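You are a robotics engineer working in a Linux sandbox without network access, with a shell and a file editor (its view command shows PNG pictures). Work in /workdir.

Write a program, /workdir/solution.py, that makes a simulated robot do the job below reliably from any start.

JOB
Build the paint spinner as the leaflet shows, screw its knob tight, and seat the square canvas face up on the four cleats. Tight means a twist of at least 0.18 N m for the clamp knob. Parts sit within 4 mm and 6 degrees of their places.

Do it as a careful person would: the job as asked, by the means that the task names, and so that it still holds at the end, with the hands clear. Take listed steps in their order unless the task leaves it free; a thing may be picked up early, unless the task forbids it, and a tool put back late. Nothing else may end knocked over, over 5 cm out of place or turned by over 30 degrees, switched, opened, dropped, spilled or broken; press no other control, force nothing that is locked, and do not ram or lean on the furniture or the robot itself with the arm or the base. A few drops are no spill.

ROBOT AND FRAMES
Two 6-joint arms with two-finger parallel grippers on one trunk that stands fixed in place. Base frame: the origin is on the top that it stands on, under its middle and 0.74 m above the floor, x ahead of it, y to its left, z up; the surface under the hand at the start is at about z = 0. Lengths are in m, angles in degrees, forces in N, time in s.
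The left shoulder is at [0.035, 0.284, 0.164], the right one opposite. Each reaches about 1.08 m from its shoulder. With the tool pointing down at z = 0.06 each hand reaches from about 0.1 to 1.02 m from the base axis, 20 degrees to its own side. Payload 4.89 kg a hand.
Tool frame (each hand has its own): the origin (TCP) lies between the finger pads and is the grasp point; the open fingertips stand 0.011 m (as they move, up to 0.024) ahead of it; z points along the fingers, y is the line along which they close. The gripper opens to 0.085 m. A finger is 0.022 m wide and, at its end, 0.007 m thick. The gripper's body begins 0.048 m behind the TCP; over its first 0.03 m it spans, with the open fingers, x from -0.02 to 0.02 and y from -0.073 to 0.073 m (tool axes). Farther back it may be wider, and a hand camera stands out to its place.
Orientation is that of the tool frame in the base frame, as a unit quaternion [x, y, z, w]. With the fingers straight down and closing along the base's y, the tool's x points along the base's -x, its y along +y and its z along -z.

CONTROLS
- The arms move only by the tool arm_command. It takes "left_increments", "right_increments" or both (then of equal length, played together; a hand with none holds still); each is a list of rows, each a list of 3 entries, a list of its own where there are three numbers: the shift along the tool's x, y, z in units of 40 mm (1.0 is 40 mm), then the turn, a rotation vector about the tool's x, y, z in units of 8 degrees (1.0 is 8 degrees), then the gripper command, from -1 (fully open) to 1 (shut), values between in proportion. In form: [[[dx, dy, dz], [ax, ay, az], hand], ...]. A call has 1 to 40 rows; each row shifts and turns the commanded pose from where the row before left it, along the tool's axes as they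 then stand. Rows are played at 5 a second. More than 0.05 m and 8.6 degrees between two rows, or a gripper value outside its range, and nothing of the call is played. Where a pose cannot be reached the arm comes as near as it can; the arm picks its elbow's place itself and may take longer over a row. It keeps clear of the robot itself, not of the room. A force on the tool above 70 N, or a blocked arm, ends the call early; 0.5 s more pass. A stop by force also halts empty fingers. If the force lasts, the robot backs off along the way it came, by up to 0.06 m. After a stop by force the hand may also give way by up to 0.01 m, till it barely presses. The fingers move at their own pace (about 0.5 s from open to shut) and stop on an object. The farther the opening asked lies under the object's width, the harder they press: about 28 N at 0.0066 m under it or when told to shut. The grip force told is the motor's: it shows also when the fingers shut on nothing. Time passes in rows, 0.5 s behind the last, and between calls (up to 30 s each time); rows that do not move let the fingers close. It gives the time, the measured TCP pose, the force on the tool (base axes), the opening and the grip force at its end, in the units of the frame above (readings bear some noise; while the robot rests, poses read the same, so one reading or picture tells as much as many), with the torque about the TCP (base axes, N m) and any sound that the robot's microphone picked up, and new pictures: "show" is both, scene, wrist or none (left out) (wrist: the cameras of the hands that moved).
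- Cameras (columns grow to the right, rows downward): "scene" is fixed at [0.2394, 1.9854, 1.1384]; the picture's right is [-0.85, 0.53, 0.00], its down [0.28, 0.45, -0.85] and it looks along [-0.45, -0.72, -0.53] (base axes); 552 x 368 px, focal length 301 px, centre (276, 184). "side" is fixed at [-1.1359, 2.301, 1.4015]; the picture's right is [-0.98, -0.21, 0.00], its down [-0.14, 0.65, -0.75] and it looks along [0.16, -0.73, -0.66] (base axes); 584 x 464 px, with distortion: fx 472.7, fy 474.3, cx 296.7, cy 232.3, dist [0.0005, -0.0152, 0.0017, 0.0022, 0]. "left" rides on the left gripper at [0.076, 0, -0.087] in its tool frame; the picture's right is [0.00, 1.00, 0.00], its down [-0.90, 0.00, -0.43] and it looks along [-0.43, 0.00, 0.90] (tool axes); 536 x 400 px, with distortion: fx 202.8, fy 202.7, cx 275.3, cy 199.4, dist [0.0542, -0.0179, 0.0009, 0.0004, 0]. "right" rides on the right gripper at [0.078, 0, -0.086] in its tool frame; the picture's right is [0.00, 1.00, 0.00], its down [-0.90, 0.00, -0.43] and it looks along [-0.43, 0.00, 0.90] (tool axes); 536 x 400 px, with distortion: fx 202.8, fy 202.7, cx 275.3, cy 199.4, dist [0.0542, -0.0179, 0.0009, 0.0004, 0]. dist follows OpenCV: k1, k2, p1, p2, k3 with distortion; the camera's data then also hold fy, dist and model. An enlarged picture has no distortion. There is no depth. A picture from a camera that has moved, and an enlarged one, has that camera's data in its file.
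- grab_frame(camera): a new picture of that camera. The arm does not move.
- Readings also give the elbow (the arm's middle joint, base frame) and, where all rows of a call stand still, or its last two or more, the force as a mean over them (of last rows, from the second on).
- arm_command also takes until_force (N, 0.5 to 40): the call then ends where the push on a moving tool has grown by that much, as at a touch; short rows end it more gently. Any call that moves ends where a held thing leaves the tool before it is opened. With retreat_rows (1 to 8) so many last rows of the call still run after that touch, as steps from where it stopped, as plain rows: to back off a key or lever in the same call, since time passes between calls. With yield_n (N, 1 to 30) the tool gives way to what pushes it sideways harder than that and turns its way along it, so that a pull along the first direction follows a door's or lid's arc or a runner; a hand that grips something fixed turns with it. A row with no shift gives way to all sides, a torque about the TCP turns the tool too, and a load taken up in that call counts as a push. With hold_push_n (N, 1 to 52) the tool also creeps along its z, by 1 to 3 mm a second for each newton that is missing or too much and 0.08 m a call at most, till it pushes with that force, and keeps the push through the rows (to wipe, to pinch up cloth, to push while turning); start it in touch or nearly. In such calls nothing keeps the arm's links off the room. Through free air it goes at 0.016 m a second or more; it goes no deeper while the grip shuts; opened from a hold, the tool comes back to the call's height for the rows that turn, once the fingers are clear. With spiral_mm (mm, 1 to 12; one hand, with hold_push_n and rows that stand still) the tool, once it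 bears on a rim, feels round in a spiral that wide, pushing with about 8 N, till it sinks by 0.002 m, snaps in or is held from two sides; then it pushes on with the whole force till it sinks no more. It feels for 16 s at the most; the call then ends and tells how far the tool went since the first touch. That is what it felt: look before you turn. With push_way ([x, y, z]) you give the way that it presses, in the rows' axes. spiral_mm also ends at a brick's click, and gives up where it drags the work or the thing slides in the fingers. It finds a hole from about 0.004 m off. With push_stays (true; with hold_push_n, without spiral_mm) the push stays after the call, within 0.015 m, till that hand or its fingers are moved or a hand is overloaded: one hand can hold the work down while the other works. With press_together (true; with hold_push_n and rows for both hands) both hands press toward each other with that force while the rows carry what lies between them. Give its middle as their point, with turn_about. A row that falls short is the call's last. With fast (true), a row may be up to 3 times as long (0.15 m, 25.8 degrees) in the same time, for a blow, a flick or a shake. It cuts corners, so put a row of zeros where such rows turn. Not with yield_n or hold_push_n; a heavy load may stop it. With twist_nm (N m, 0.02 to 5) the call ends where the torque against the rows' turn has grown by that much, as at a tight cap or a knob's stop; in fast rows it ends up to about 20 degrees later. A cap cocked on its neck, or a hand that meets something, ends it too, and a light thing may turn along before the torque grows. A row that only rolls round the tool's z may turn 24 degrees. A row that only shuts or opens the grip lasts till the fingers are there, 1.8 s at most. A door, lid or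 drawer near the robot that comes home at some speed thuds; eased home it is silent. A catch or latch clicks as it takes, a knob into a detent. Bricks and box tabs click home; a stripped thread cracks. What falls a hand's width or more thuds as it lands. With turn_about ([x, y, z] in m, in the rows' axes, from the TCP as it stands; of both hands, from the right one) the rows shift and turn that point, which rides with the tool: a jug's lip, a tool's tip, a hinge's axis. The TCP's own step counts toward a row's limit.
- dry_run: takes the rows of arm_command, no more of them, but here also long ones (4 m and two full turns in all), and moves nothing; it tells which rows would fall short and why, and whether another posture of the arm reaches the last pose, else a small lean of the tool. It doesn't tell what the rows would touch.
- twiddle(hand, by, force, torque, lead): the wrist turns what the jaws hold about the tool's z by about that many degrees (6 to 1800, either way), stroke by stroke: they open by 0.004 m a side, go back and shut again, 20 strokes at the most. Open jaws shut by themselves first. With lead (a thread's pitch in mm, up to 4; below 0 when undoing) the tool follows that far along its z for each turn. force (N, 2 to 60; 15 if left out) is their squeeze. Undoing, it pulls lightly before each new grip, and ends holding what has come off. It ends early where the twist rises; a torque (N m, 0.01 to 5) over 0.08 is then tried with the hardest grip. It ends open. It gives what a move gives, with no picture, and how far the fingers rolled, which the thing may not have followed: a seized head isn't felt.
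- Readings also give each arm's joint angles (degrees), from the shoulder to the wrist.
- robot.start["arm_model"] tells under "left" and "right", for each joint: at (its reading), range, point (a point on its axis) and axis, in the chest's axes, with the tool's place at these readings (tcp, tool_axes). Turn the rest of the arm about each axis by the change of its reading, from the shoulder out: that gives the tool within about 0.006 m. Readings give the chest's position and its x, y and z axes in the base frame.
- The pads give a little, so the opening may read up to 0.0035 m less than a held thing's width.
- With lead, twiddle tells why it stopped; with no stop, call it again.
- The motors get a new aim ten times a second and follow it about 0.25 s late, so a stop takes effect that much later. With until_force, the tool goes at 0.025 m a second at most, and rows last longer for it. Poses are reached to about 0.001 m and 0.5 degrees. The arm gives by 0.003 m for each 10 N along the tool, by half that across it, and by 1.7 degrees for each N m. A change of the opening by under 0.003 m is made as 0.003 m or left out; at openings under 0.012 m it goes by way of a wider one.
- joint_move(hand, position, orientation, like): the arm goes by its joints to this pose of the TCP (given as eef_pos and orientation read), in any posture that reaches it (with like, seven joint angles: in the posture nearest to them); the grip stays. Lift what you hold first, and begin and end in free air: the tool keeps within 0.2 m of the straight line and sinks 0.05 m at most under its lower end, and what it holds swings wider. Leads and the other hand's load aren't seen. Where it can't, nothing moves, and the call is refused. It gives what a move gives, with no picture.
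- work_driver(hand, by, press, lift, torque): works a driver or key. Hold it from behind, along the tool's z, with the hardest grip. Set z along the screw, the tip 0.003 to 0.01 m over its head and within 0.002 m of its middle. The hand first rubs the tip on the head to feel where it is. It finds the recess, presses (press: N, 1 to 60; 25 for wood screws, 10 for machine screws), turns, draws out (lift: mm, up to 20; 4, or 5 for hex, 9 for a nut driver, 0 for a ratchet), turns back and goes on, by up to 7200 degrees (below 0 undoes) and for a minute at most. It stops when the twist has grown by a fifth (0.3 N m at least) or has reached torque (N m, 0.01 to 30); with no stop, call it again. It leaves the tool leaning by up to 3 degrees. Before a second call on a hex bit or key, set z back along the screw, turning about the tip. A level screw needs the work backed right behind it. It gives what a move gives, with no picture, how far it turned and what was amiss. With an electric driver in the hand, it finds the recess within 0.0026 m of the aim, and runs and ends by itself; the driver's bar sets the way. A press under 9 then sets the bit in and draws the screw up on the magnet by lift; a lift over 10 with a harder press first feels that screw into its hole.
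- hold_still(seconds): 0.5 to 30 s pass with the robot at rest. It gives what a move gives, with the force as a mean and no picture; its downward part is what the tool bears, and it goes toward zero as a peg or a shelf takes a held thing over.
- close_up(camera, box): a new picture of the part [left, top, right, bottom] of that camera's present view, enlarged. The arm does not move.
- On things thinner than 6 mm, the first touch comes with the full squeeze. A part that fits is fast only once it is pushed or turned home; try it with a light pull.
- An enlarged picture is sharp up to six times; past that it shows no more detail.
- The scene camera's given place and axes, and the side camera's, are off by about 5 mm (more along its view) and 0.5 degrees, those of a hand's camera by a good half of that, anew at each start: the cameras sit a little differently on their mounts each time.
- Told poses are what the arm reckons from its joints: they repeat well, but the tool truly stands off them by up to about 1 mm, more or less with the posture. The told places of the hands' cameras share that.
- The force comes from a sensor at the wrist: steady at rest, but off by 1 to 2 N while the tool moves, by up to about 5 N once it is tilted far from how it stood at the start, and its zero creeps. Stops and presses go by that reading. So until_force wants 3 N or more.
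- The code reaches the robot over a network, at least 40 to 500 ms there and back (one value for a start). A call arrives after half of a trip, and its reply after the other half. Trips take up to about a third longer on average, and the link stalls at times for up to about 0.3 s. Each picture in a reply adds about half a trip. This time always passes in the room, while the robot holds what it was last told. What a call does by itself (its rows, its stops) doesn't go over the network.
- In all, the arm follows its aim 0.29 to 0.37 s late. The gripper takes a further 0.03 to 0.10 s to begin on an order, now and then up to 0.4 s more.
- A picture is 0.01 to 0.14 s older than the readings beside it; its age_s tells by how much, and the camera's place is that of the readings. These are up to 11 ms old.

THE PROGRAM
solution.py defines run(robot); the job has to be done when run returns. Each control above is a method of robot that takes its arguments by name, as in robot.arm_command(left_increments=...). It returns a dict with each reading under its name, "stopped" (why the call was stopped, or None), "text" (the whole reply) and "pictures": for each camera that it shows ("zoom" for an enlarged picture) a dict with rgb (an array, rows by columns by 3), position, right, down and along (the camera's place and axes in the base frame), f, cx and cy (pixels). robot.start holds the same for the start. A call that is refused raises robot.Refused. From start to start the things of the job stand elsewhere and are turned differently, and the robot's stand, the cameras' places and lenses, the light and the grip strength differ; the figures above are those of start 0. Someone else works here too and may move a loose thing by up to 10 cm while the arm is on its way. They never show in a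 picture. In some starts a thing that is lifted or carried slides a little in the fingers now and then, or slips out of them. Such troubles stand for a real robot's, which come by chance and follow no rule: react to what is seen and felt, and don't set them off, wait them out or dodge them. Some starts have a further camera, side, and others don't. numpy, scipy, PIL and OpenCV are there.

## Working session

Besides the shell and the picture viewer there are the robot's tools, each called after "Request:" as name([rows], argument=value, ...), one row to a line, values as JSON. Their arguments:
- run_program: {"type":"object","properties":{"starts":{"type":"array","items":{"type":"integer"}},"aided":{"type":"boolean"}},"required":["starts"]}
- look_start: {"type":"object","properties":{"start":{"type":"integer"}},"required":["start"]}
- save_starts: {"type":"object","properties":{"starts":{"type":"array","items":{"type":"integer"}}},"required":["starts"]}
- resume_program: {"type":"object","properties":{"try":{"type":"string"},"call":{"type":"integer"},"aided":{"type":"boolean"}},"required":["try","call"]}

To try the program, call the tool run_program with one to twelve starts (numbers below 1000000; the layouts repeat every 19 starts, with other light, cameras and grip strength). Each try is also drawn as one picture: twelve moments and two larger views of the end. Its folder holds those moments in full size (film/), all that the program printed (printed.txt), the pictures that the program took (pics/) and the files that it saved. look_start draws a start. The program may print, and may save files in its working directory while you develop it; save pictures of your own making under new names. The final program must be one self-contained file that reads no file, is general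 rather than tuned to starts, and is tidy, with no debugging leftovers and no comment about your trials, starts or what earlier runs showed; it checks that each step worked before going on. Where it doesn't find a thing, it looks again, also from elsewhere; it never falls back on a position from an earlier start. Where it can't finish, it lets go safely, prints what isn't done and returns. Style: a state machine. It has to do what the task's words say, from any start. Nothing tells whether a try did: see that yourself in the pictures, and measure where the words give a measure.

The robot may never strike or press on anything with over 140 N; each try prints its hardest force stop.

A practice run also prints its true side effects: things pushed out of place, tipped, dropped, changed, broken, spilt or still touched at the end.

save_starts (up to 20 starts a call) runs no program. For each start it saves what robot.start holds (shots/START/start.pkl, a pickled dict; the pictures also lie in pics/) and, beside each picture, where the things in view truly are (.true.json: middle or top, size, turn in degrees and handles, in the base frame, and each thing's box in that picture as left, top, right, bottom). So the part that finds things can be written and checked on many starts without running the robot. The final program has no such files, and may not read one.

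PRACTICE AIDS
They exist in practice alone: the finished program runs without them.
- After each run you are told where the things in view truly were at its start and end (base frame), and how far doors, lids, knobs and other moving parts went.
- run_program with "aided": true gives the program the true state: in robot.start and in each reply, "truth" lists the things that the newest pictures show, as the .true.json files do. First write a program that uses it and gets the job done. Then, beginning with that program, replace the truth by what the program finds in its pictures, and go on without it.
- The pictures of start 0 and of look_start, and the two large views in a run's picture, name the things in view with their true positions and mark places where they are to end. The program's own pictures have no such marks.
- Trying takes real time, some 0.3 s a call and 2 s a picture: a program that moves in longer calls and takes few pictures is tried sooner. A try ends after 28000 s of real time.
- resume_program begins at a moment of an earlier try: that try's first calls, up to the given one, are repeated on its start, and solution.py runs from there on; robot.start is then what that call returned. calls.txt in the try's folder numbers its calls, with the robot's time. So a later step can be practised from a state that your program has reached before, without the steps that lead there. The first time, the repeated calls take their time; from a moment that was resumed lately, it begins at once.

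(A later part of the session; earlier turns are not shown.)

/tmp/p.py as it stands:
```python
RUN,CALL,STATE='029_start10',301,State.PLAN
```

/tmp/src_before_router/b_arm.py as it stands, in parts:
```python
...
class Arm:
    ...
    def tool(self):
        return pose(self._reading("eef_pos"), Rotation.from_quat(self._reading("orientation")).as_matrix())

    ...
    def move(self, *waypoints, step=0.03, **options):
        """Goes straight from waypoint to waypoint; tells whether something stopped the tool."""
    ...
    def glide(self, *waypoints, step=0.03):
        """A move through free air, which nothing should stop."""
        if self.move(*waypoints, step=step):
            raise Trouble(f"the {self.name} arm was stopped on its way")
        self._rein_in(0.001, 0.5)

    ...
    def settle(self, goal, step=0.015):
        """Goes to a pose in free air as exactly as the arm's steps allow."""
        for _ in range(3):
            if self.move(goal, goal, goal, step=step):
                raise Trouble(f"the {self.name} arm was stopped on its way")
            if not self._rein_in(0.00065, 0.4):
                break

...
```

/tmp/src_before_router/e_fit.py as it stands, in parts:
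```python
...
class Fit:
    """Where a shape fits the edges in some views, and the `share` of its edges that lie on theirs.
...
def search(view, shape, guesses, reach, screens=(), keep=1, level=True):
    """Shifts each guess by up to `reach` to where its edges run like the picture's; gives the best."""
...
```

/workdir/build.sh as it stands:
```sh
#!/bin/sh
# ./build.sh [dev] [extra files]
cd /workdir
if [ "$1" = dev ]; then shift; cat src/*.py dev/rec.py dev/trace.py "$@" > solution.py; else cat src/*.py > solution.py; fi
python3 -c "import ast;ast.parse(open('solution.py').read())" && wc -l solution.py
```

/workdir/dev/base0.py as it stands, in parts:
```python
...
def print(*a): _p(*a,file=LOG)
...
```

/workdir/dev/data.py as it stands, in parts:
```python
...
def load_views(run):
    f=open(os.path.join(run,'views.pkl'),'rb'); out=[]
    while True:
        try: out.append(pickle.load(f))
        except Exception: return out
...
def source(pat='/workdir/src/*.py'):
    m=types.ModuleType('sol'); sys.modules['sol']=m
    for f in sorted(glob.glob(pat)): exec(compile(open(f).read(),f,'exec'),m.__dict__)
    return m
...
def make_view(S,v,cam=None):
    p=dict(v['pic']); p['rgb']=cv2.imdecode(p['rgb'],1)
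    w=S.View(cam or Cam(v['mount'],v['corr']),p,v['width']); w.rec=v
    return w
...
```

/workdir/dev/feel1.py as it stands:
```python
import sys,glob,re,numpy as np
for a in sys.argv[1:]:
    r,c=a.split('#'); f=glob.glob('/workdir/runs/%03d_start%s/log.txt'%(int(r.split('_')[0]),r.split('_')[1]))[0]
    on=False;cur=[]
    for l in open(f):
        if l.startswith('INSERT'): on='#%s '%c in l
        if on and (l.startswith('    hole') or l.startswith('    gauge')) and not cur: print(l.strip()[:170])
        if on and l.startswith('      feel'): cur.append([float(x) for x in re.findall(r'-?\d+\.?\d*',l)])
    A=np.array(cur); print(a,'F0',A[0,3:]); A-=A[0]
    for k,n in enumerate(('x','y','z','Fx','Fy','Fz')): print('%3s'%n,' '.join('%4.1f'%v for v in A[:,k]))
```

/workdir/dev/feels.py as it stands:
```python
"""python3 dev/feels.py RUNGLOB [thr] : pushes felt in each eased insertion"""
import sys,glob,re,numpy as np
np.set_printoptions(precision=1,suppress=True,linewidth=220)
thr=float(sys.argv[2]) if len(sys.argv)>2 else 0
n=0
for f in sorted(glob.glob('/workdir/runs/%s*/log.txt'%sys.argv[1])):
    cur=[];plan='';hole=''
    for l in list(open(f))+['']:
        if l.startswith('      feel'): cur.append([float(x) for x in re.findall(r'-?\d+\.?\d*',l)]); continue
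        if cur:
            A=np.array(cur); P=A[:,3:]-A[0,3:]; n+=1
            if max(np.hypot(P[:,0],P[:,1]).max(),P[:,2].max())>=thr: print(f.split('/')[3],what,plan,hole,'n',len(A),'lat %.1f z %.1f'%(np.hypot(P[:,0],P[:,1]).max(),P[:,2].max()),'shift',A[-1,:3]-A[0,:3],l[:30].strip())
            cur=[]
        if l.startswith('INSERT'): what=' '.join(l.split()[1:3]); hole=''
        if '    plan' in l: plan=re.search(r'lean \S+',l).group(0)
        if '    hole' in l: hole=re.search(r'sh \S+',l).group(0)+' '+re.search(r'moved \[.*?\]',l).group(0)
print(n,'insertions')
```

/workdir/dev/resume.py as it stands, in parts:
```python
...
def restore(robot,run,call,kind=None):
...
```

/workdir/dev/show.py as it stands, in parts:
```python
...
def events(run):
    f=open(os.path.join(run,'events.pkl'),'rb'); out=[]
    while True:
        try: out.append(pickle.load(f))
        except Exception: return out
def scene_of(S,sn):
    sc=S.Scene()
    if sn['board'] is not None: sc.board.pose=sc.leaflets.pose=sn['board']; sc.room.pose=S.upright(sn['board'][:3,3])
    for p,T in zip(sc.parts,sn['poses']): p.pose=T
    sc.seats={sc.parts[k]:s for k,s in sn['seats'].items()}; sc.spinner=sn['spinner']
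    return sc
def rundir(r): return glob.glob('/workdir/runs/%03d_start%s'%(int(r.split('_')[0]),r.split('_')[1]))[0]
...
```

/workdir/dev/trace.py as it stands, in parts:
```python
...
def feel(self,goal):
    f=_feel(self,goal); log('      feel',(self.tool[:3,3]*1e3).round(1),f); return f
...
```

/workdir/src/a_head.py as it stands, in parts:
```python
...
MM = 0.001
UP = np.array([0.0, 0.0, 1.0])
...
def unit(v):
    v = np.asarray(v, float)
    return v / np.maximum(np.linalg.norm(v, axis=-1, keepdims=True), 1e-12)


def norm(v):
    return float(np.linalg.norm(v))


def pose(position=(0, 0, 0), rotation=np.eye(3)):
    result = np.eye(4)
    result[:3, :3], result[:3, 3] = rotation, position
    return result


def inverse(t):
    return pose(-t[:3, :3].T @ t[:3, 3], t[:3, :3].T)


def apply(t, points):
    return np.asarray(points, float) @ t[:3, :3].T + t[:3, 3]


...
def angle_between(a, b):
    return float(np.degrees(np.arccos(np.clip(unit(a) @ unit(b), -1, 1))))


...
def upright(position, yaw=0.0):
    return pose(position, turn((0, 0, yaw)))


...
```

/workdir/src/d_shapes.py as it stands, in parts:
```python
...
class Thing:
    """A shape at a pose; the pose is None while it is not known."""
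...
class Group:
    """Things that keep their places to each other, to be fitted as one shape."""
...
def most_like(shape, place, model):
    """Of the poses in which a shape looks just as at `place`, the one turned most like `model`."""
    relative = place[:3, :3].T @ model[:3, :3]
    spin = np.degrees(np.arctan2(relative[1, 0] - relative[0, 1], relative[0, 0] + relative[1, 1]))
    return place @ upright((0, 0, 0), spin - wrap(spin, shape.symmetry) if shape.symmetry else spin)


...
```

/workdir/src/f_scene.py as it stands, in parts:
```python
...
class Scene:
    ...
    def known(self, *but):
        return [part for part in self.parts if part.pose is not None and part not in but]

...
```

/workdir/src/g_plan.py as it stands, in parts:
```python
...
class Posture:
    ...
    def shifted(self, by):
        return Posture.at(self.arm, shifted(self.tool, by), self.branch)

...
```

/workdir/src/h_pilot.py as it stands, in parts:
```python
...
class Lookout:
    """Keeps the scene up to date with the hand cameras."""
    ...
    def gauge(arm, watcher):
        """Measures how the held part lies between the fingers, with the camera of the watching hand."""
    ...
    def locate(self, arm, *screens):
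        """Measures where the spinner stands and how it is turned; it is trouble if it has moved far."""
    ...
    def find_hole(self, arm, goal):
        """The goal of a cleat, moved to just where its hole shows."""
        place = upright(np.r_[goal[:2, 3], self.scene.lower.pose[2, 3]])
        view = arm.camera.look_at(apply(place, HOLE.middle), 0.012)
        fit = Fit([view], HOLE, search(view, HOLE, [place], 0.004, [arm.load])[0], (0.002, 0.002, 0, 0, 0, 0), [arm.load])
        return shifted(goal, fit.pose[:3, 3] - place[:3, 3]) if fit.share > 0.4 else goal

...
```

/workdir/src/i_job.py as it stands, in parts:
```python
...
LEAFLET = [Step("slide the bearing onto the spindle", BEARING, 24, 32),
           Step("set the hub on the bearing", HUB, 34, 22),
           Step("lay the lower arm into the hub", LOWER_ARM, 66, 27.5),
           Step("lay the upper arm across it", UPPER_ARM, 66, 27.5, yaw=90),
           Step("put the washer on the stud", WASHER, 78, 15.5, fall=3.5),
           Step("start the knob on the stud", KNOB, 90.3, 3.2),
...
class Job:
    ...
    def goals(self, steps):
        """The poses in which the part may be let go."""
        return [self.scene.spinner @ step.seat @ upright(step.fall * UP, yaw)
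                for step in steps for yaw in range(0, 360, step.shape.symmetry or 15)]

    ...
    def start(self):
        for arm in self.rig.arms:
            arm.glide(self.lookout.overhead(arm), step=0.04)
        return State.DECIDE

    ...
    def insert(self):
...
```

```bash
cd /workdir && python3 dev/feel1.py 29_10#311 29_10#340 29_17#324 29_17#385 29_17#418 29_17#446; grep -n "#357\|#464" runs/029_start1[07]/log.txt | cut -c1-300
```

```text
gauge v84 sh 0.70  cleat [368.1 -64.8 130.9] t0 y-45 | err [ 1.1 -0.8 -0.1] t1 y18.0 d [0.8 0.6 1.3] r [ 0.2  0.2 -0.3] w 26.4
hole v85 sh 0.85 [369.6 -65.6  78. ] moved [-0.5 -0.3] out [-0.71 -0.71]
29_10#311 F0 [0.16 1.49 0.02]
  x  0.0 -0.2 -0.1 -0.2 -0.2 -0.2 -0.8 -0.8 -1.0 -0.4 -0.3  0.3  0.3  1.2  1.0  1.6  1.9  2.6  2.9  2.8
  y  0.0  0.0  0.1  0.1  0.1  0.1 -0.6 -0.8 -0.8 -1.3 -1.2 -2.1 -2.1 -2.0 -2.0 -2.9 -3.0 -3.3 -3.8 -3.7
  z  0.0 -1.0 -2.2 -2.9 -3.7 -3.7 -4.6 -5.6 -6.0 -6.1 -6.1 -6.4 -6.4 -6.0 -6.1 -6.2 -6.2 -6.2 -6.3 -6.3
 Fx  0.0  0.1  0.3  0.0 -0.2 -0.1  0.5  0.3  0.2 -0.1  0.2  1.2  1.2 -0.8  0.1  1.2  0.4  0.1  0.5  0.2
 Fy  0.0  0.0 -0.1 -0.3 -0.4 -0.2  0.1 -0.4 -0.5 -0.4 -0.4  1.0  0.7 -1.3 -0.4  0.6 -0.4 -0.4  0.3 -0.1
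 Fz  0.0  0.3  0.3  0.6  1.5  1.1  1.0  1.0  2.4  2.9  2.9  2.8  2.9  3.5  3.2  3.1  3.6  3.6  3.7  4.0
gauge v88 sh 0.76  cleat [369.7 -65.1 134.2] t0 y-45 | err [ 1.7 -1.1  0.2] t1 y18.0 d [-0.2 -0.1  0.1] r [ 0.  -0.3 -0. ] w 26.4
hole v89 sh 0.89 [373.9 -68.5  78. ] moved [-0.4 -0.3] out [-0.66 -0.76]
29_10#340 F0 [ 0.31  1.08 -0.09]
  x  0.0 -0.1  0.0 -0.2 -0.2  1.0  1.0  1.4  1.0  0.8  0.8  0.3  0.2  0.3  1.3  1.2  1.1  1.1
  y  0.0  0.0  0.0 -0.1 -0.1  0.4  0.2  0.3  0.3  0.2  0.2 -0.7 -0.6 -0.6 -1.0 -0.9 -1.1 -0.8
  z  0.0 -1.2 -2.3 -3.0 -3.0 -3.1 -3.5 -4.5 -5.6 -6.0 -6.0 -7.4 -8.4 -8.3 -9.5 -10.4 -11.5 -12.6
 Fx  0.0  0.1  0.3  0.6  0.6  0.4  0.0 -0.1 -0.1 -0.7 -0.8  0.1  0.3  0.2  0.2  0.2 -0.2 -0.1
 Fy  0.0  0.1  0.2  0.3  0.4  0.4  0.0 -0.1 -0.3 -1.3 -1.3 -0.1 -0.1 -0.2  0.3  0.4  0.3  0.2
 Fz  0.0 -0.1  0.0  0.4  0.4  0.4  0.4  0.8  0.9  2.0  2.1  0.3 -0.2 -0.3 -0.3 -0.2 -0.2 -0.1
gauge v89 sh 0.72  cleat [480.9  -7.6 134.9] t0 y-40 | err [-2.1  0.4 -0.1] t2 y-68.0 d [ 0.  -0.5  0.1] r [ 0.   0.2 -0. ] w 26.3
hole v90 sh 0.83 [482.8  -9.9  78. ] moved [ 1.2 -0.5] out [0.63 0.77]
29_17#324 F0 [ 2.22 -2.08  0.82]
  x  0.0  0.2  0.0  0.0  1.0  0.9  2.0  1.8  2.8  2.7
  y  0.0  0.0  0.1  0.0  0.0  0.0  0.0  0.0 -0.1 -0.2
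  z  0.0 -1.2 -2.2 -2.2 -3.8 -3.8 -3.8 -5.0 -4.4 -5.2
 Fx  0.0 -0.3  0.0  0.0  0.4  0.4 -0.1  0.6 -0.1  0.1
 Fy  0.0 -0.2 -0.3 -0.3 -0.1 -0.1 -0.1 -0.0 -0.1  0.1
 Fz  0.0  0.4  0.7  0.8  1.9  2.1  1.4  2.0  1.6  2.3
gauge v97 sh 0.71  cleat [482.7  -9.2 134.5] t0 y-40 | err [-2.3  0.8 -0.5] t2 y-68.0 d [-0.   0.1  0.2] r [-0.   0.1  0.1] w 26.3
hole v98 sh 0.83 [482.9 -10.3  78. ] moved [ 1.2 -0.5] out [0.64 0.77]
29_17#385 F0 [ 1.84 -2.95  1.26]
  x  0.0  0.3  0.0  0.1  0.3  0.2  0.0  0.0 -0.1  0.8  0.7
  y  0.0 -0.1 -0.2 -0.3  0.1  0.0  0.1  0.1  0.3  0.4  0.4
  z  0.0 -1.0 -2.1 -2.8 -4.0 -5.1 -5.8 -6.5 -7.5 -7.9 -7.5
 Fx  0.0 -0.2  0.0  0.1  0.3  0.6  0.3  0.3  0.8 -0.7 -0.1
 Fy  0.0  0.0  0.1  0.2  0.2  0.3  0.5  0.5  0.6 -0.2  0.0
 Fz  0.0 -0.3 -0.6 -0.4 -0.2  0.8  0.9  1.1  2.9  3.7  2.3
gauge v102 sh 0.75  cleat [482.3 -10.3 136. ] t1 y-39 | err [-1.7  0.7 -0. ] t1 y-65.0 d [-1.5  0.7  0.3] r [ 0.   1.1 -0. ] w 26.3
hole v103 sh 0.93 [483.3 -10.1  78. ] moved [ 1.2 -0.6] out [0.64 0.77]
29_17#418 F0 [-0.6  -0.88 -0.1 ]
  x  0.0  0.0  0.2  0.2  0.1  0.1  0.1  0.9  1.4  1.3  1.2  1.4  2.0  2.0  1.6  1.6  2.7
  y  0.0  0.0  0.1  0.1  0.1  0.1  0.1  0.7  0.3  0.5  0.9  1.9  1.7  1.7  1.5  1.7  0.8
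  z  0.0  0.0 -1.0 -2.0 -3.0 -4.0 -4.0 -5.7 -5.6 -6.1 -6.2 -6.0 -6.5 -6.5 -6.4 -6.5 -6.4
 Fx  0.0 -0.0 -0.3  0.3  0.3  0.5  0.4  0.8  0.1  0.2  0.1 -0.3 -0.4 -0.4  1.4  0.3  0.0
 Fy  0.0  0.0  0.1  0.2  0.1  0.1 -0.0 -0.1  0.0  0.5  0.4 -0.1 -0.7 -0.6  1.1 -0.1  0.0
 Fz  0.0 -0.0  0.2  0.4  0.3  1.2  1.1  1.0  0.7  2.1  2.1  1.1  2.5  2.4  2.7  2.4  2.4
gauge v106 sh 0.73  cleat [482.1  -9.1 133.7] t0 y-40 | err [-1.9  0.9 -0.3] t0 y-65.0 d [ 0.1  0.4 -0.2] r [-0.   0.2  0. ] w 26.3
hole v107 sh 0.85 [483.9 -10.7  78. ] moved [0.8 0. ] out [0.66 0.75]
29_17#446 F0 [-0.28 -0.37 -0.23]
  x  0.0  0.1  0.1 -1.3 -1.0 -1.1 -1.1 -1.2 -1.0 -0.6 -0.5 -0.5  0.5  0.5  0.5  0.6  0.5  0.3  0.2 -0.1 -0.3  0.0 -0.3 -0.6 -0.1 -0.1
  y  0.0  0.3  0.3 -0.8 -0.7 -0.8 -0.6 -0.7 -0.5 -0.7  0.0  0.8  0.8  0.8  0.8 -0.2 -1.3 -1.1 -1.0 -1.1 -0.7 -0.5 -0.7 -0.8 -1.1 -1.1
  z  0.0 -1.3 -1.3 -1.3 -2.0 -3.2 -4.1 -4.8 -5.4 -5.7 -6.2 -7.0 -6.9 -8.2 -8.2 -8.4 -8.2 -9.3 -10.6 -10.4 -10.3 -11.1 -12.0 -11.9 -11.9 -11.9
 Fx  0.0 -0.4 -0.5 -0.5 -0.5 -0.2  0.2  0.1  0.6  1.3  0.8  0.3 -0.2  0.1  0.1 -0.4 -0.3 -0.3 -0.8  0.4  0.2 -0.0 -0.2  1.7  0.6  0.5
 Fy  0.0 -0.6 -0.6 -0.2 -0.2 -0.6 -0.3 -0.3  0.3  1.6  0.9  0.4 -0.6 -0.9 -1.0 -0.8 -0.1 -0.6 -0.5  0.8  0.5 -0.2 -0.8  1.1  0.4  0.1
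 Fz  0.0 -0.3 -0.4 -0.8 -0.4 -0.1  0.8  0.7  1.2  2.7  2.8  2.0  0.5  0.2  0.2 -0.1  0.4  0.1 -0.1  0.0 -0.1  0.0  0.4  0.4 -0.6 -0.6
runs/029_start10/log.txt:261:  #357 arm_com left {} [0.3645, -0.0601, 0.1305] F [0.6, 1.1, -0.1] w 0.0264  ['heard: thud']
runs/029_start17/log.txt:368:  #464 arm_com left {} [0.4736, -0.0014, 0.1282] F [-0.4, -1.1, 0.5] w 0.0263  ['heard: thud']
```

```bash
cd /workdir
cat > dev/x_probe.py <<'EOF'
def run(robot):
    job=restore(robot,RUN,CALL); sc=job.scene; arm=job.arm; part=job.part; hover=arm.aim; rng=np.random.default_rng(CALL); out=[]
    for n in range(30):
        try: job.lookout.locate(arm)
        except Trouble: job.lookout.locate(arm)
        job.lookout.gauge(arm,arm)
        step=min(job.open_steps,key=lambda step: norm((sc.spinner@step.seat-part.pose)[:2,3]))
        goal=job.lookout.find_hole(arm,most_like(part.shape,job.goals([step])[0],part.pose))
        r=unit((goal-sc.spinner)[:3,3]*(1,1,0)); t=np.cross(UP,r); t*=np.sign(t@arm.tool[:3,0])
        off=rng.uniform(-1.5,1.5,2)*MM
        there=shifted(goal,off[0]*r+off[1]*t)@inverse(arm.grip)
        arm.settle(shifted(there,0.010*UP)); F=[]
        for k in range(9):
            F.append(arm.feel(shifted(arm.aim,-MM*UP))[2])
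            if k==2: d=(part.pose-goal)[:3,3]*1e3; tilt=part.pose[:3,2]
        out.append((d@r,d@t,d[2],np.degrees(tilt@r),np.degrees(tilt@t),*(np.array(F)-F[0])))
        arm.move(shifted(arm.aim,0.012*UP),step=0.001); arm.glide(shifted(there,0.032*UP),step=0.01)
        np.save('probe.npy',np.array(out))
EOF
echo "RUN,CALL='029_start11',207" > /tmp/p.py; ./build.sh dev dev/resume.py /tmp/p.py dev/x_probe.py
```

```text
2228 solution.py
```

Request:
resume_program(try="029_start11", call=207, aided=true)

```text
start 11: the program ran to its end; ended at 1434 s after 458 calls; force stops 0; side effects: sp cleat0 is still touched; picture: runs/031_start11/film.png
truly, at the start (base frame, m): spinner foot middle [0.302, -0.07, 0.037], turned -147.0 degrees; thrust bearing middle [0.13, -0.2, 0.011], turned -139.0 degrees; spinner hub middle [0.21, 0.264, 0.039], turned -56.0 degrees; lower arm middle [0.294, 0.302, 0.015], turned 96.0 degrees; upper arm middle [0.367, 0.173, 0.015], turned 96.0 degrees; brass washer middle [0.192, -0.252, 0.019], turned -90.0 degrees; canvas cleat middle [0.271, -0.195, 0.033], turned -74.0 degrees; canvas cleat middle [0.314, -0.319, 0.033], turned 25.0 degrees; canvas cleat middle [0.447, -0.367, 0.033], turned 141.0 degrees; square canvas middle [0.387, -0.321, 0.085], turned -90.0 degrees; clamp knob middle [0.193, -0.445, 0.017], turned 56.0 degrees; spinner leaflet middle [0.58, -0.085, 0.133], turned -90.0 degrees; mailer leaflet middle [0.574, 0.435, 0.133], turned -90.0 degrees; spinner board middle [0.301, -0.072, 0.017], turned -90.0 degrees
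truly, at the end (base frame, m): spinner foot middle [0.302, -0.07, 0.037], turned -147.0 degrees; spinner hub middle [0.302, -0.07, 0.073], turned -24.0 degrees; lower arm middle [0.302, -0.07, 0.081], turned 156.0 degrees; upper arm middle [0.302, -0.07, 0.081], turned -113.0 degrees; canvas cleat middle [0.274, -0.137, 0.133], turned -67.0 degrees; canvas cleat middle [0.314, -0.319, 0.033], turned 25.0 degrees; canvas cleat middle [0.296, -0.472, 0.033], turned -93.0 degrees; canvas cleat middle [0.447, -0.367, 0.033], turned 141.0 degrees; square canvas middle [0.387, -0.321, 0.085], turned -90.0 degrees; clamp knob middle [0.302, -0.07, 0.099], turned -158.0 degrees; spinner board middle [0.301, -0.072, 0.017], turned -90.0 degrees; spinner leaflet middle [0.58, -0.085, 0.133], turned -90.0 degrees
```

```bash
cd /workdir; cat > dev/probe.py <<'EOF'
import sys,glob,numpy as np
A=np.load(glob.glob('/workdir/runs/%s*/probe.npy'%sys.argv[1])[0])
print('  out  tocam   z  tiltr tiltt | Fz')
for a in A[np.argsort(np.hypot(A[:,0],A[:,1]))]: print(' '.join('%5.2f'%v for v in a[:2]),' '.join('%4.1f'%v for v in a[2:5]),'|',' '.join('%4.1f'%v for v in a[6:]))
EOF
python3 dev/probe.py 031
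```

```text
  out  tocam   z  tiltr tiltt | Fz
 0.00 -0.26  6.5 -0.0  0.3 | -0.2 -0.5 -0.5 -0.6 -0.5 -0.6 -0.6 -0.4
-0.42 -0.01  7.3  0.3 -0.1 |  0.1  0.5 -0.2 -0.1  0.1  0.1  0.1 -0.1
-0.32 -0.34  6.9  0.3 -0.0 |  0.2 -0.3 -0.5 -0.3 -0.6 -0.7 -0.7 -0.5
-0.41 -0.35  6.6 -0.2  0.0 | -0.2 -0.4 -0.3 -0.5 -0.9 -0.6 -0.5 -0.5
-0.59  0.18  6.8 -0.2  0.3 |  0.3  0.0  0.0 -0.3 -0.4 -0.5 -0.6 -0.4
 0.01  0.64  6.9  0.3 -0.1 | -0.0  0.4 -0.1 -0.1 -0.1 -0.2 -0.3  0.0
 0.61  0.23  7.2  0.0  0.1 |  0.5  0.8  0.2 -0.0 -0.0 -0.0  0.1  0.1
 0.65  0.24  6.9  0.1  0.1 |  0.6  0.6  0.4  0.6  0.4  0.3  0.3  0.2
-0.32 -0.62  7.1  0.3 -0.3 | -0.0 -0.1 -0.2 -0.2 -0.2 -0.2 -0.0 -0.2
 0.81  0.25  7.0 -0.0 -0.1 |  0.4  0.8  0.4  0.2  0.3  0.3  0.4  0.4
-0.84 -0.13  6.6 -0.0  0.3 | -0.2 -0.4 -0.2 -0.4 -0.4 -0.6 -0.5 -0.4
 0.68 -0.51  7.0 -0.1 -0.1 |  0.1  0.4  0.0  0.1  0.2  0.2  0.0  0.1
-0.85 -0.21  6.9  0.1  0.0 |  0.3  1.1  1.3  2.0  3.1  4.0  0.8 -0.6
 0.61 -0.69  7.3 -0.0 -0.1 |  0.6  0.5  0.2 -0.1 -0.1 -0.1  0.0 -0.2
 0.12  0.94  7.2  0.2 -0.3 |  0.7  1.0  0.5  0.3  0.5  0.4  0.1 -0.0
 0.46 -0.87  6.9 -0.1 -0.1 |  0.2  0.2 -0.1 -0.0 -0.1 -0.1 -0.3 -0.2
 0.64 -0.75  7.5  0.1 -0.3 |  0.6  0.9  1.0  0.6  0.6  0.6  0.6  0.5
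 0.84  0.54  7.1  0.2  0.0 |  0.4  0.6  0.4  0.6  0.6  0.4  0.2  0.1
 0.92 -0.46  7.1  0.3 -0.0 | -0.0 -0.1 -0.1 -0.6 -0.4 -0.5 -0.7 -0.7
-1.00  0.56  7.1  0.0  0.1 |  0.3  1.2  1.7  3.2  3.7  5.0  5.6  6.3
-0.92  0.82  7.5  0.2 -0.0 |  0.1  1.4  1.9  3.5  3.8  4.3  2.0  0.1
 1.23 -0.58  7.1  0.0 -0.0 |  0.2 -0.1 -0.1  0.5  1.7  0.1 -0.0  0.1
-1.00 -0.95  6.9  0.1  0.1 |  0.1 -0.1 -0.2 -0.4 -0.3 -0.3 -0.3 -0.3
-1.08 -0.88  7.3  0.3 -0.1 |  0.7  0.8  1.6  2.6  3.8  3.5  4.5  4.2
-1.34 -0.50  7.4  0.3 -0.1 |  0.0  0.9  1.0  1.3  2.1 -0.7 -0.5 -0.3
 1.36  0.45  6.6 -0.2  0.0 |  0.5  0.5  0.2  0.1  0.1  0.3  0.2  0.3
 0.77  1.21  6.6 -0.0  0.4 |  0.4  0.6  0.1 -0.0  0.2  0.1  0.1  0.2
-1.35 -0.78  7.4  0.1 -0.2 |  0.5  1.2  1.5  2.0  2.7  3.8  4.4  6.0
 0.43  1.51  8.0  0.3 -0.0 | -0.0  0.5  0.2  0.4  0.4  0.2  0.5  0.7
-0.03 -2.01  6.8 -0.2  0.3 | -0.1  0.0  0.8  1.7  3.8  5.7  6.6  8.3
```

```bash
cd /workdir && export OMP_NUM_THREADS=1 OPENBLAS_NUM_THREADS=1 && cat > dev/t_z.py <<'EOF'
import sys; sys.path.insert(0,'/workdir/dev')
from show import *
S=source(); MM=1e-3
for run in sys.argv[1:]:
    R=load_views(rundir(run)); E=events(rundir(run))
    for k,e in enumerate(E[:-2]):
        if e['kind']=='INSERT' and E[k+2]['kind']=='gauge' and E[k+2]['part'] in range(7,11):
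            L,G=E[k+1],E[k+2]; sc=scene_of(S,G['after']); v=make_view(S,R[L['v1']-1]); vh=make_view(S,R[G['v1']]); part=sc.parts[G['part']]
            parts=[p for p in sc.seats if p not in(sc.foot,sc.bearing)]; group=S.Group([S.Thing(p.shape,sc.seats[p]) for p in parts])
            out=''
            step=min(S.LEAFLET[7:11],key=lambda s:S.norm((sc.spinner@s.seat-part.pose)[:2,3]))
            r=S.unit((sc.spinner@step.seat-sc.spinner)[:3,3]*(1,1,0)); t=np.cross(S.UP,r); t*=np.sign(t@v.tool[:3,0]); B=np.array([r,t,S.UP])*1e3
            for lee in ((3e-3,3e-3,0,0,0,3),(3e-3,3e-3,2e-3,0,0,3),(3e-3,3e-3,2e-3,.5,.5,3)):
                f=S.Fit([v],group,sc.spinner,lee,sc.known(*parts)); place=S.upright(S.apply(f.pose,step.seat[:3,3]-MM*S.UP))
                h=S.Fit([vh],S.HOLE,S.search(vh,S.HOLE,[place],0.004,[part])[0],(2e-3,2e-3,0,0,0,0),[part])
                if not out: h0=h.pose
                out+=' | sh %.2f dz %4.1f moved %4.1f %4.1f hole %4.1f'%(f.share,(place[2,3]-h0[2,3])*1e3,*(B@(h.pose-place)[:3,3])[:2],(B@(h.pose-h0)[:3,3])[1])
            T=min([x for x in vh.rec['truth'] if 'cleat' in x['name']],key=lambda x:S.norm(x['centre']-part.middle))
            print(run,e['call'],'view %2.0f'%S.angle_between(vh.eye-place[:3,3],S.UP),'gerr %4.1f %4.1f %4.1f'%tuple(B@(part.middle-T['centre'])),out)
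EOF
python3 dev/t_z.py 29_9 29_10 29_11 29_17
```

```text
29_9 279 view 24 gerr -0.7 -0.2 -0.0  | sh 0.69 dz  0.0 moved  0.7 -0.2 hole  0.0 | sh 0.69 dz -0.1 moved  0.7 -0.2 hole -0.0 | sh 0.71 dz  1.0 moved  0.3 -0.1 hole  0.4
29_9 322 view 24 gerr  0.8  0.3  0.1  | sh 0.70 dz -0.0 moved -0.4  0.4 hole  0.0 | sh 0.71 dz  0.6 moved -0.7  0.4 hole  0.3 | sh 0.72 dz  0.3 moved -0.6  0.3 hole  0.1
29_9 354 view 30 gerr -0.8  1.2  0.9  | sh 0.66 dz  0.0 moved  0.1 -0.1 hole  0.0 | sh 0.67 dz -0.6 moved  0.4 -0.1 hole -0.4 | sh 0.69 dz -1.0 moved  0.6 -0.2 hole -0.7
29_9 393 view 23 gerr  0.8  1.3  0.8  | sh 0.73 dz  0.0 moved  0.2  0.0 hole  0.0 | sh 0.74 dz -0.5 moved  0.5 -0.0 hole -0.2 | sh 0.74 dz -0.7 moved  0.6 -0.1 hole -0.3
29_10 204 view 30 gerr  0.1  1.6  0.7  | sh 0.75 dz  0.0 moved  0.1  0.1 hole  0.0 | sh 0.75 dz  0.2 moved -0.0  0.1 hole  0.1 | sh 0.76 dz -0.2 moved  0.1  0.1 hole -0.1
29_10 235 view 37 gerr  0.5  0.9  0.3  | sh 0.72 dz  0.0 moved  0.1 -0.5 hole  0.0 | sh 0.72 dz -0.0 moved  0.1 -0.5 hole -0.0 | sh 0.74 dz  0.5 moved -0.0 -0.4 hole  0.4
29_10 268 view 55 gerr -0.8  0.6 -0.5  | sh 0.60 dz  0.0 moved  0.4 -0.7 hole  0.0 | sh 0.62 dz  0.3 moved  0.2 -0.7 hole  0.4 | sh 0.62 dz  0.2 moved  0.2 -0.8 hole  0.3
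29_10 311 view 60 gerr  0.5 -0.7 -0.1  | sh 0.65 dz  0.0 moved  0.6  0.2 hole  0.0 | sh 0.64 dz -0.1 moved  0.7  0.2 hole -0.3 | sh 0.64 dz -0.3 moved  0.8  0.1 hole -0.7
29_10 340 view 58 gerr -0.3 -2.0  0.2  | sh 0.65 dz  0.0 moved  0.5  0.1 hole  0.0 | sh 0.64 dz -0.2 moved  0.7  0.2 hole -0.5 | sh 0.64 dz -0.4 moved  0.8 -0.0 hole -0.9
29_10 426 view 59 gerr  0.2 -1.4 -0.2  | sh 0.73 dz  0.0 moved  1.3 -0.9 hole  0.0 | sh 0.73 dz  0.3 moved  1.0 -0.8 hole  0.6 | sh 0.74 dz  0.6 moved  0.8 -0.4 hole  1.2
29_11 207 view 25 gerr  0.5  1.3  0.8  | sh 0.72 dz  0.0 moved  0.8 -0.1 hole  0.0 | sh 0.72 dz  0.3 moved  0.6 -0.1 hole  0.2 | sh 0.75 dz  1.3 moved  0.4 -0.1 hole  0.6
29_11 241 view 31 gerr  1.2  1.7  0.3  | sh 0.65 dz  0.0 moved  0.2 -0.1 hole  0.0 | sh 0.67 dz  0.6 moved -0.1 -0.1 hole  0.4 | sh 0.70 dz  1.6 moved -0.4 -0.2 hole  1.0
29_11 276 view 24 gerr  0.5  1.7  1.1  | sh 0.71 dz  0.0 moved -0.3  0.3 hole  0.0 | sh 0.73 dz  1.6 moved -1.0  0.2 hole  0.7 | sh 0.79 dz -0.0 moved -0.4  0.2 hole -0.0
29_11 309 view 24 gerr -0.3  1.2  0.4  | sh 0.66 dz  0.0 moved -0.2  0.2 hole  0.0 | sh 0.66 dz -0.0 moved -0.2  0.2 hole -0.0 | sh 0.67 dz  0.4 moved -0.3  0.2 hole  0.2
29_17 217 view 23 gerr  0.6  2.1  0.1  | sh 0.68 dz  0.0 moved -0.1  0.0 hole  0.0 | sh 0.70 dz  1.1 moved -0.6  0.1 hole  0.5 | sh 0.71 dz  0.9 moved -0.6  0.1 hole  0.4
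29_17 260 view 37 gerr  1.2  0.1 -0.5  | sh 0.60 dz  0.0 moved  0.5 -0.2 hole  0.0 | sh 0.62 dz  0.7 moved  0.1 -0.1 hole  0.6 | sh 0.69 dz  0.1 moved  0.3  0.2 hole  0.1
29_17 293 view 31 gerr -0.8  2.0  0.9  | sh 0.66 dz  0.0 moved  0.6 -0.4 hole  0.0 | sh 0.66 dz  0.2 moved  0.5 -0.5 hole  0.1 | sh 0.69 dz  1.4 moved -0.1 -0.1 hole  0.9
29_17 324 view 61 gerr -1.1  1.9 -0.1  | sh 0.55 dz  0.0 moved  0.3 -1.2 hole  0.0 | sh 0.55 dz  0.1 moved  0.2 -1.2 hole  0.3 | sh 0.60 dz  0.8 moved -0.0 -0.5 hole  1.8
29_17 345 view 61 gerr -0.9  1.3 -0.0  | sh 0.53 dz  0.0 moved  0.4 -1.1 hole  0.0 | sh 0.56 dz  0.3 moved  0.3 -0.9 hole  0.6 | sh 0.61 dz  0.9 moved -0.1 -0.5 hole  2.0
29_17 385 view 61 gerr -0.9  2.3 -0.5  | sh 0.53 dz  0.0 moved  0.4 -1.2 hole  0.0 | sh 0.54 dz  0.1 moved  0.2 -1.3 hole  0.3 | sh 0.60 dz  1.0 moved -0.1 -0.7 hole  2.1
29_17 418 view 58 gerr -0.6  1.8 -0.0  | sh 0.57 dz  0.0 moved  0.3 -1.3 hole  0.0 | sh 0.58 dz  0.2 moved  0.1 -1.3 hole  0.4 | sh 0.63 dz  1.0 moved -0.3 -0.7 hole  1.8
29_17 446 view 60 gerr -0.5  2.0 -0.3  | sh 0.60 dz  0.0 moved  0.3 -1.3 hole  0.0 | sh 0.62 dz  0.3 moved  0.1 -1.5 hole  0.6 | sh 0.65 dz  1.0 moved -0.3 -0.7 hole  2.0
29_17 541 view 10 gerr  0.5  1.0  1.6  | sh 0.58 dz  0.0 moved -4.1  4.3 hole  0.0 | sh 0.63 dz  1.9 moved -4.1  4.3 hole -0.4 | sh 0.62 dz  1.9 moved -4.1  4.3 hole -0.4
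29_17 567 view 10 gerr  0.4  1.1  0.7  | sh 0.58 dz  0.0 moved -4.1  4.3 hole  0.0 | sh 0.63 dz  1.9 moved -4.0  4.3 hole -0.3 | sh 0.63 dz  1.8 moved -4.0  4.3 hole -0.3
29_17 608 view 64 gerr  0.2  0.8 -0.3  | sh 0.67 dz  0.0 moved  0.4 -0.6 hole  0.0 | sh 0.67 dz -0.3 moved  0.7 -0.7 hole -0.7 | sh 0.68 dz -0.3 moved  0.8 -0.8 hole -0.9
29_17 638 view 65 gerr -0.5  1.0 -0.5  | sh 0.67 dz  0.0 moved  1.1  0.5 hole  0.0 | sh 0.69 dz  0.3 moved  0.7  0.6 hole  0.9 | sh 0.69 dz  0.3 moved  0.8  0.4 hole  0.7
```

```bash
cd /workdir && python3 - <<'EOF'
s=open('dev/x_probe.py').read()
s=s.replace("for n in range(30):","for n in (0,.6,-.6,1.2,-1.2,1.5,-1.5,1.8,-1.8,2.1,-2.1,2.5,-2.5,2.9):").replace("off=rng.uniform(-1.5,1.5,2)*MM","""off=np.array([0.45,n])*MM
        parts=[p for p in sc.seats if p not in(sc.foot,sc.bearing)]; group=Group([Thing(p.shape,sc.seats[p]) for p in parts])
        f=Fit([VV[0]],group,sc.spinner,(3e-3,3e-3,2e-3,.5,.5,3),sc.known(*parts)); dz=(f.pose@step.seat-sc.spinner@step.seat)[2,3]*1e3""")
s=s.replace("d@t,d[2],","d@t,dz,").replace("for k in range(9)","for k in range(6)").replace("def run(robot):","""VV=[0]; _pk=Lookout.peek
def pk(*a): VV[0]=_pk(*a); return VV[0]
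Lookout.peek=pk
def run(robot):
    RUN,CALL=min(SETS,key=lambda s:abs(s[2]-robot.start['time_s']))[:2]""")
open('dev/x_probe2.py','w').write(s)
EOF
grep -h "INSERT cleat" runs/029_start{9,10,11,17}/log.txt | tr '\n' ';'
```

```text
INSERT cleat #279 t710 cpu38;INSERT cleat #322 t782 cpu39;INSERT cleat #354 t840 cpu41;INSERT cleat #393 t910 cpu43;INSERT cleat #204 t505 cpu25;INSERT cleat #235 t557 cpu28;INSERT cleat #268 t614 cpu31;INSERT cleat #311 t700 cpu34;INSERT cleat #340 t741 cpu34;INSERT cleat #426 t870 cpu39;INSERT cleat #207 t618 cpu28;INSERT cleat #241 t693 cpu30;INSERT cleat #276 t768 cpu33;INSERT cleat #309 t836 cpu34;INSERT cleat #217 t591 cpu33;INSERT cleat #260 t671 cpu36;INSERT cleat #293 t734 cpu40;INSERT cleat #324 t788 cpu42;INSERT cleat #345 t818 cpu42;INSERT cleat #385 t881 cpu43;INSERT cleat #418 t949 cpu45;INSERT cleat #446 t991 cpu45;INSERT cleat #541 t1149 cpu51;INSERT cleat #567 t1187 cpu52;INSERT cleat #608 t1260 cpu53;INSERT cleat #638 t1306 cpu54;
```

```bash
cd /workdir && echo "SETS=[('029_start9',279,710),('029_start10',204,505),('029_start10',235,557),('029_start17',260,671),('029_start11',241,693)]" > /tmp/p.py; ./build.sh dev dev/resume.py /tmp/p.py dev/x_probe2.py
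```

```text
2234 solution.py
```

Request:
resume_program(try="029_start9", call=279)

```text
start 9: the program ran to its end; ended at 980 s after 175 calls; force stops 0; side effects: sp cleat3 is still touched; picture: runs/032_start9/film.png
truly, at the start (base frame, m): spinner foot middle [0.402, 0.075, 0.037], turned -179.0 degrees; thrust bearing middle [0.174, 0.421, 0.014], turned -111.0 degrees; spinner hub middle [0.203, 0.095, 0.039], turned -47.0 degrees; lower arm middle [0.295, 0.33, 0.015], turned -90.0 degrees; upper arm middle [0.393, 0.343, 0.015], turned 107.0 degrees; brass washer middle [0.195, -0.115, 0.019], turned -90.0 degrees; canvas cleat middle [0.285, -0.033, 0.033], turned 169.0 degrees; canvas cleat middle [0.311, -0.34, 0.033], turned 146.0 degrees; canvas cleat middle [0.325, -0.219, 0.033], turned -151.0 degrees; canvas cleat middle [0.324, -0.292, 0.033], turned -167.0 degrees; square canvas middle [0.39, -0.185, 0.085], turned -90.0 degrees; clamp knob middle [0.106, 0.086, 0.008], turned 102.0 degrees; spinner leaflet middle [0.585, 0.057, 0.133], turned -90.0 degrees; spinner board middle [0.305, 0.065, 0.017], turned -90.0 degrees; mailer leaflet middle [0.574, 0.585, 0.133], turned -90.0 degrees
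truly, at the end (base frame, m): spinner foot middle [0.402, 0.075, 0.037], turned -179.0 degrees; thrust bearing middle [0.402, 0.076, 0.038], turned -52.0 degrees; spinner hub middle [0.402, 0.076, 0.073], turned -93.0 degrees; lower arm middle [0.402, 0.075, 0.081], turned 178.0 degrees; upper arm middle [0.402, 0.075, 0.081], turned 88.0 degrees; canvas cleat middle [0.285, -0.033, 0.033], turned 169.0 degrees; canvas cleat middle [0.311, -0.34, 0.033], turned 146.0 degrees; canvas cleat middle [0.325, -0.219, 0.033], turned -151.0 degrees; canvas cleat middle [0.399, 0.005, 0.133], turned -92.0 degrees; square canvas middle [0.39, -0.185, 0.085], turned -90.0 degrees; clamp knob middle [0.402, 0.076, 0.099], turned -101.0 degrees; spinner board middle [0.305, 0.065, 0.017], turned -90.0 degrees; spinner leaflet middle [0.585, 0.057, 0.133], turned -90.0 degrees
```

Request:
resume_program(try="029_start10", call=235)

```text
start 10: the program ran to its end; ended at 798 s after 177 calls; force stops 0; side effects: sp cleat1 is still touched; picture: runs/033_start10/film.png
truly, at the start (base frame, m): spinner foot middle [0.416, -0.014, 0.037], turned 122.0 degrees; spinner hub middle [0.192, 0.343, 0.039], turned 116.0 degrees; lower arm middle [0.337, 0.341, 0.015], turned -103.0 degrees; upper arm middle [0.437, 0.332, 0.015], turned -105.0 degrees; canvas cleat middle [0.383, -0.17, 0.033], turned -154.0 degrees; canvas cleat middle [0.498, -0.258, 0.033], turned 177.0 degrees; canvas cleat middle [0.378, -0.308, 0.021], turned 93.0 degrees; canvas cleat middle [0.327, -0.439, 0.012], turned 132.0 degrees; square canvas middle [0.44, -0.235, 0.085], turned -90.0 degrees; clamp knob middle [0.251, -0.291, 0.017], turned -141.0 degrees; spinner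 leaflet middle [0.63, 0.015, 0.133], turned -90.0 degrees; mailer leaflet middle [0.623, 0.535, 0.133], turned -90.0 degrees; spinner board middle [0.355, 0.015, 0.017], turned -90.0 degrees
truly, at the end (base frame, m): spinner foot middle [0.416, -0.014, 0.037], turned 122.0 degrees; thrust bearing middle [0.415, -0.014, 0.038], turned -59.0 degrees; spinner hub middle [0.416, -0.014, 0.073], turned 48.0 degrees; lower arm middle [0.416, -0.014, 0.081], turned -131.0 degrees; upper arm middle [0.416, -0.014, 0.081], turned -41.0 degrees; brass washer middle [0.415, -0.014, 0.089], turned -2.0 degrees; canvas cleat middle [0.363, 0.031, 0.1], turned -105.0 degrees; canvas cleat middle [0.468, -0.06, 0.132], turned 90.0 degrees; canvas cleat middle [0.327, -0.439, 0.012], turned 132.0 degrees; square canvas middle [0.44, -0.235, 0.085], turned -90.0 degrees; clamp knob middle [0.416, -0.014, 0.099], turned 171.0 degrees; spinner leaflet middle [0.63, 0.015, 0.133], turned -90.0 degrees; spinner board middle [0.355, 0.015, 0.017], turned -90.0 degrees
```

Request:
resume_program(try="029_start17", call=260)

```text
start 17: the program ran to its end; ended at 932 s after 178 calls; force stops 0; side effects: sp cleat2 is still touched; picture: runs/034_start17/film.png
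truly, at the start (base frame, m): spinner foot middle [0.438, -0.061, 0.037], turned -91.0 degrees; thrust bearing middle [0.261, 0.078, 0.014], turned 11.0 degrees; spinner hub middle [0.15, 0.237, 0.027], turned -125.0 degrees; lower arm middle [0.345, 0.23, 0.015], turned -90.0 degrees; upper arm middle [0.448, 0.257, 0.015], turned -99.0 degrees; brass washer middle [0.245, -0.215, 0.019], turned -90.0 degrees; canvas cleat middle [0.378, 0.075, 0.033], turned -31.0 degrees; canvas cleat middle [0.368, -0.477, 0.012], turned -162.0 degrees; canvas cleat middle [0.492, -0.357, 0.033], turned -172.0 degrees; canvas cleat middle [0.497, -0.267, 0.033], turned 95.0 degrees; square canvas middle [0.44, -0.285, 0.085], turned -90.0 degrees; clamp knob middle [0.298, -0.032, 0.017], turned -155.0 degrees; spinner leaflet middle [0.637, -0.071, 0.133], turned -91.0 degrees; mailer leaflet middle [0.624, 0.485, 0.133], turned -90.0 degrees; spinner board middle [0.355, -0.035, 0.017], turned -90.0 degrees
truly, at the end (base frame, m): spinner foot middle [0.438, -0.061, 0.037], turned -91.0 degrees; thrust bearing middle [0.438, -0.061, 0.038], turned -150.0 degrees; spinner hub middle [0.438, -0.061, 0.073], turned 43.0 degrees; lower arm middle [0.438, -0.061, 0.081], turned -46.0 degrees; upper arm middle [0.438, -0.061, 0.081], turned 43.0 degrees; brass washer middle [0.438, -0.061, 0.089], turned -86.0 degrees; canvas cleat middle [0.39, -0.011, 0.1], turned -93.0 degrees; canvas cleat middle [0.368, -0.477, 0.012], turned -162.0 degrees; canvas cleat middle [0.386, -0.109, 0.135], turned 12.0 degrees; canvas cleat middle [0.497, -0.267, 0.033], turned 95.0 degrees; square canvas middle [0.44, -0.285, 0.085], turned -90.0 degrees; clamp knob middle [0.438, -0.061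, 0.099], turned -47.0 degrees; spinner board middle [0.355, -0.035, 0.017], turned -90.0 degrees; spinner leaflet middle [0.637, -0.071, 0.133], turned -91.0 degrees
```

Request:
resume_program(try="029_start11", call=241)

```text
start 11: the program crashed; ended at 692 s after 3 calls; force stops 0; side effects: none; picture: runs/035_start11/film.png
truly, at the start (base frame, m): spinner foot middle [0.302, -0.07, 0.037], turned -147.0 degrees; thrust bearing middle [0.13, -0.2, 0.011], turned -139.0 degrees; spinner hub middle [0.21, 0.264, 0.039], turned -56.0 degrees; lower arm middle [0.294, 0.302, 0.015], turned 96.0 degrees; upper arm middle [0.367, 0.173, 0.015], turned 96.0 degrees; brass washer middle [0.192, -0.252, 0.019], turned -90.0 degrees; canvas cleat middle [0.271, -0.195, 0.033], turned -74.0 degrees; canvas cleat middle [0.314, -0.319, 0.033], turned 25.0 degrees; canvas cleat middle [0.447, -0.367, 0.033], turned 141.0 degrees; square canvas middle [0.387, -0.321, 0.085], turned -90.0 degrees; clamp knob middle [0.193, -0.445, 0.017], turned 56.0 degrees; spinner leaflet middle [0.58, -0.085, 0.133], turned -90.0 degrees; mailer leaflet middle [0.574, 0.435, 0.133], turned -90.0 degrees; spinner board middle [0.301, -0.072, 0.017], turned -90.0 degrees
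truly, at the end (base frame, m): spinner foot middle [0.302, -0.07, 0.037], turned -147.0 degrees; spinner hub middle [0.301, -0.069, 0.073], turned -54.0 degrees; lower arm middle [0.301, -0.07, 0.081], turned 126.0 degrees; upper arm middle [0.301, -0.07, 0.081], turned -143.0 degrees; brass washer middle [0.301, -0.069, 0.089], turned -93.0 degrees; canvas cleat middle [0.246, -0.112, 0.1], turned -68.0 degrees; canvas cleat middle [0.314, -0.319, 0.033], turned 25.0 degrees; canvas cleat middle [0.296, -0.472, 0.033], turned -93.0 degrees; canvas cleat middle [0.387, -0.124, 0.028], turned -126.0 degrees; square canvas middle [0.387, -0.321, 0.085], turned -90.0 degrees; clamp knob middle [0.301, -0.069, 0.099], turned 171.0 degrees; spinner leaflet middle [0.58, -0.085, 0.133], turned -90.0 degrees; spinner board middle [0.301, -0.072, 0.017], turned -90.0 degrees
Traceback (most recent call last):
  File "solution.py", line 2220, in run
    job.lookout.gauge(arm,arm)
    ~~~~~~~~~~~~~~~~~^^^^^^^^^
  File "solution.py", line 2159, in g
    try: r=f(*a,**k) if static else f(self,*a,**k); return r
           ~^^^^^^^^
  File "solution.py", line 1597, in gauge
    raise Trouble(f"the {part.name} does not lie in the fingers as it should")
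<run_path>.Trouble: the cleat does not lie in the fingers as it should
```

```bash
cd /workdir; cat > dev/probe2.py <<'EOF'
import sys,glob,numpy as np
for r in sys.argv[1:]:
    f=glob.glob('/workdir/runs/%s*/probe.npy'%r)[0]; A=np.load(f); A=A[np.argsort(A[:,1])]; print(f)
    for n,v in (('tocam',A[:,1]),('out',A[:,0]),('dz',A[:,2]),('maxF',A[:,6:].max(1)),('lastF',A[:,-1])): print('%6s'%n,' '.join('%4.1f'%x for x in v))
EOF
python3 dev/probe2.py 032 033 034 035
```

```text
/workdir/runs/032_start9/probe.npy
 tocam -2.4 -2.2 -1.4 -1.2 -0.5 -0.3 -0.1  1.2  1.6  1.8  2.0  2.5  2.8  3.1
   out  0.2  0.6  0.0  0.4  0.3 -0.2  0.5  0.3  0.3  0.3  0.1  0.2  0.5  0.5
    dz  1.2  1.1  1.2  1.3  1.2  1.2  1.1  1.1  1.1  1.3  1.1  1.1  1.1  1.3
  maxF  2.0  2.4  0.1  0.3  0.6  0.6  0.3 -0.2  0.1  0.4  0.0  0.7  0.4  0.6
 lastF  2.0  2.4 -0.1  0.1 -0.2  0.1  0.0 -0.8  0.1 -0.1 -0.7  0.4 -0.3 -0.1
/workdir/runs/033_start10/probe.npy
 tocam -1.9 -1.7 -1.4 -1.2 -1.2 -1.1  0.3  0.8  1.0  1.4  1.7  2.4  2.7  3.2
   out  0.9  0.5  0.3  0.5  1.0  0.3  0.6 -0.0  0.5  0.3  0.6  0.1  0.6  0.4
    dz  0.0  0.3  0.1  0.3  0.2  0.2  0.4  0.2  0.0  0.2  0.0  0.2  0.3 -0.0
  maxF  1.2  2.4  2.3  2.3 -0.1  1.0  0.2  0.1  0.0  0.2  0.3 -0.1  0.3  0.4
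 lastF  1.2  2.4  2.3  2.3 -0.8  0.3 -0.2  0.1 -0.3  0.1  0.3 -0.2  0.2  0.4
/workdir/runs/034_start17/probe.npy
 tocam -2.2 -1.9 -1.8 -1.7 -1.3 -0.6 -0.3  0.8  1.5  1.5  1.8  2.2  2.4  2.7
   out  0.7  0.3  0.8  0.8 -0.4 -0.3  0.1 -0.1  0.1  0.6  0.2  0.3  0.6  0.7
    dz  0.1 -0.2  0.1  0.0  0.1 -0.0  0.2 -0.0  0.1 -0.1 -0.1  0.1 -0.0  0.1
  maxF  0.5  0.4  0.3  0.4 -0.0  0.5  0.3  0.3  0.1  0.6  0.7  0.4  0.5  0.9
 lastF  0.4 -0.0  0.3  0.3 -0.4  0.5 -0.1 -0.1 -0.7  0.5  0.6 -0.3 -0.4  0.2Traceback (most recent call last):
  File "/workdir/dev/probe2.py", line 3, in <module>
    f=glob.glob('/workdir/runs/%s*/probe.npy'%r)[0]; A=np.load(f); A=A[np.argsort(A[:,1])]; print(f)
      ~~~~~~~~~~~~~~~~~~~~~~~~~~~~~~~~~~~~~~~~~~^^^
IndexError: list index out of range
```

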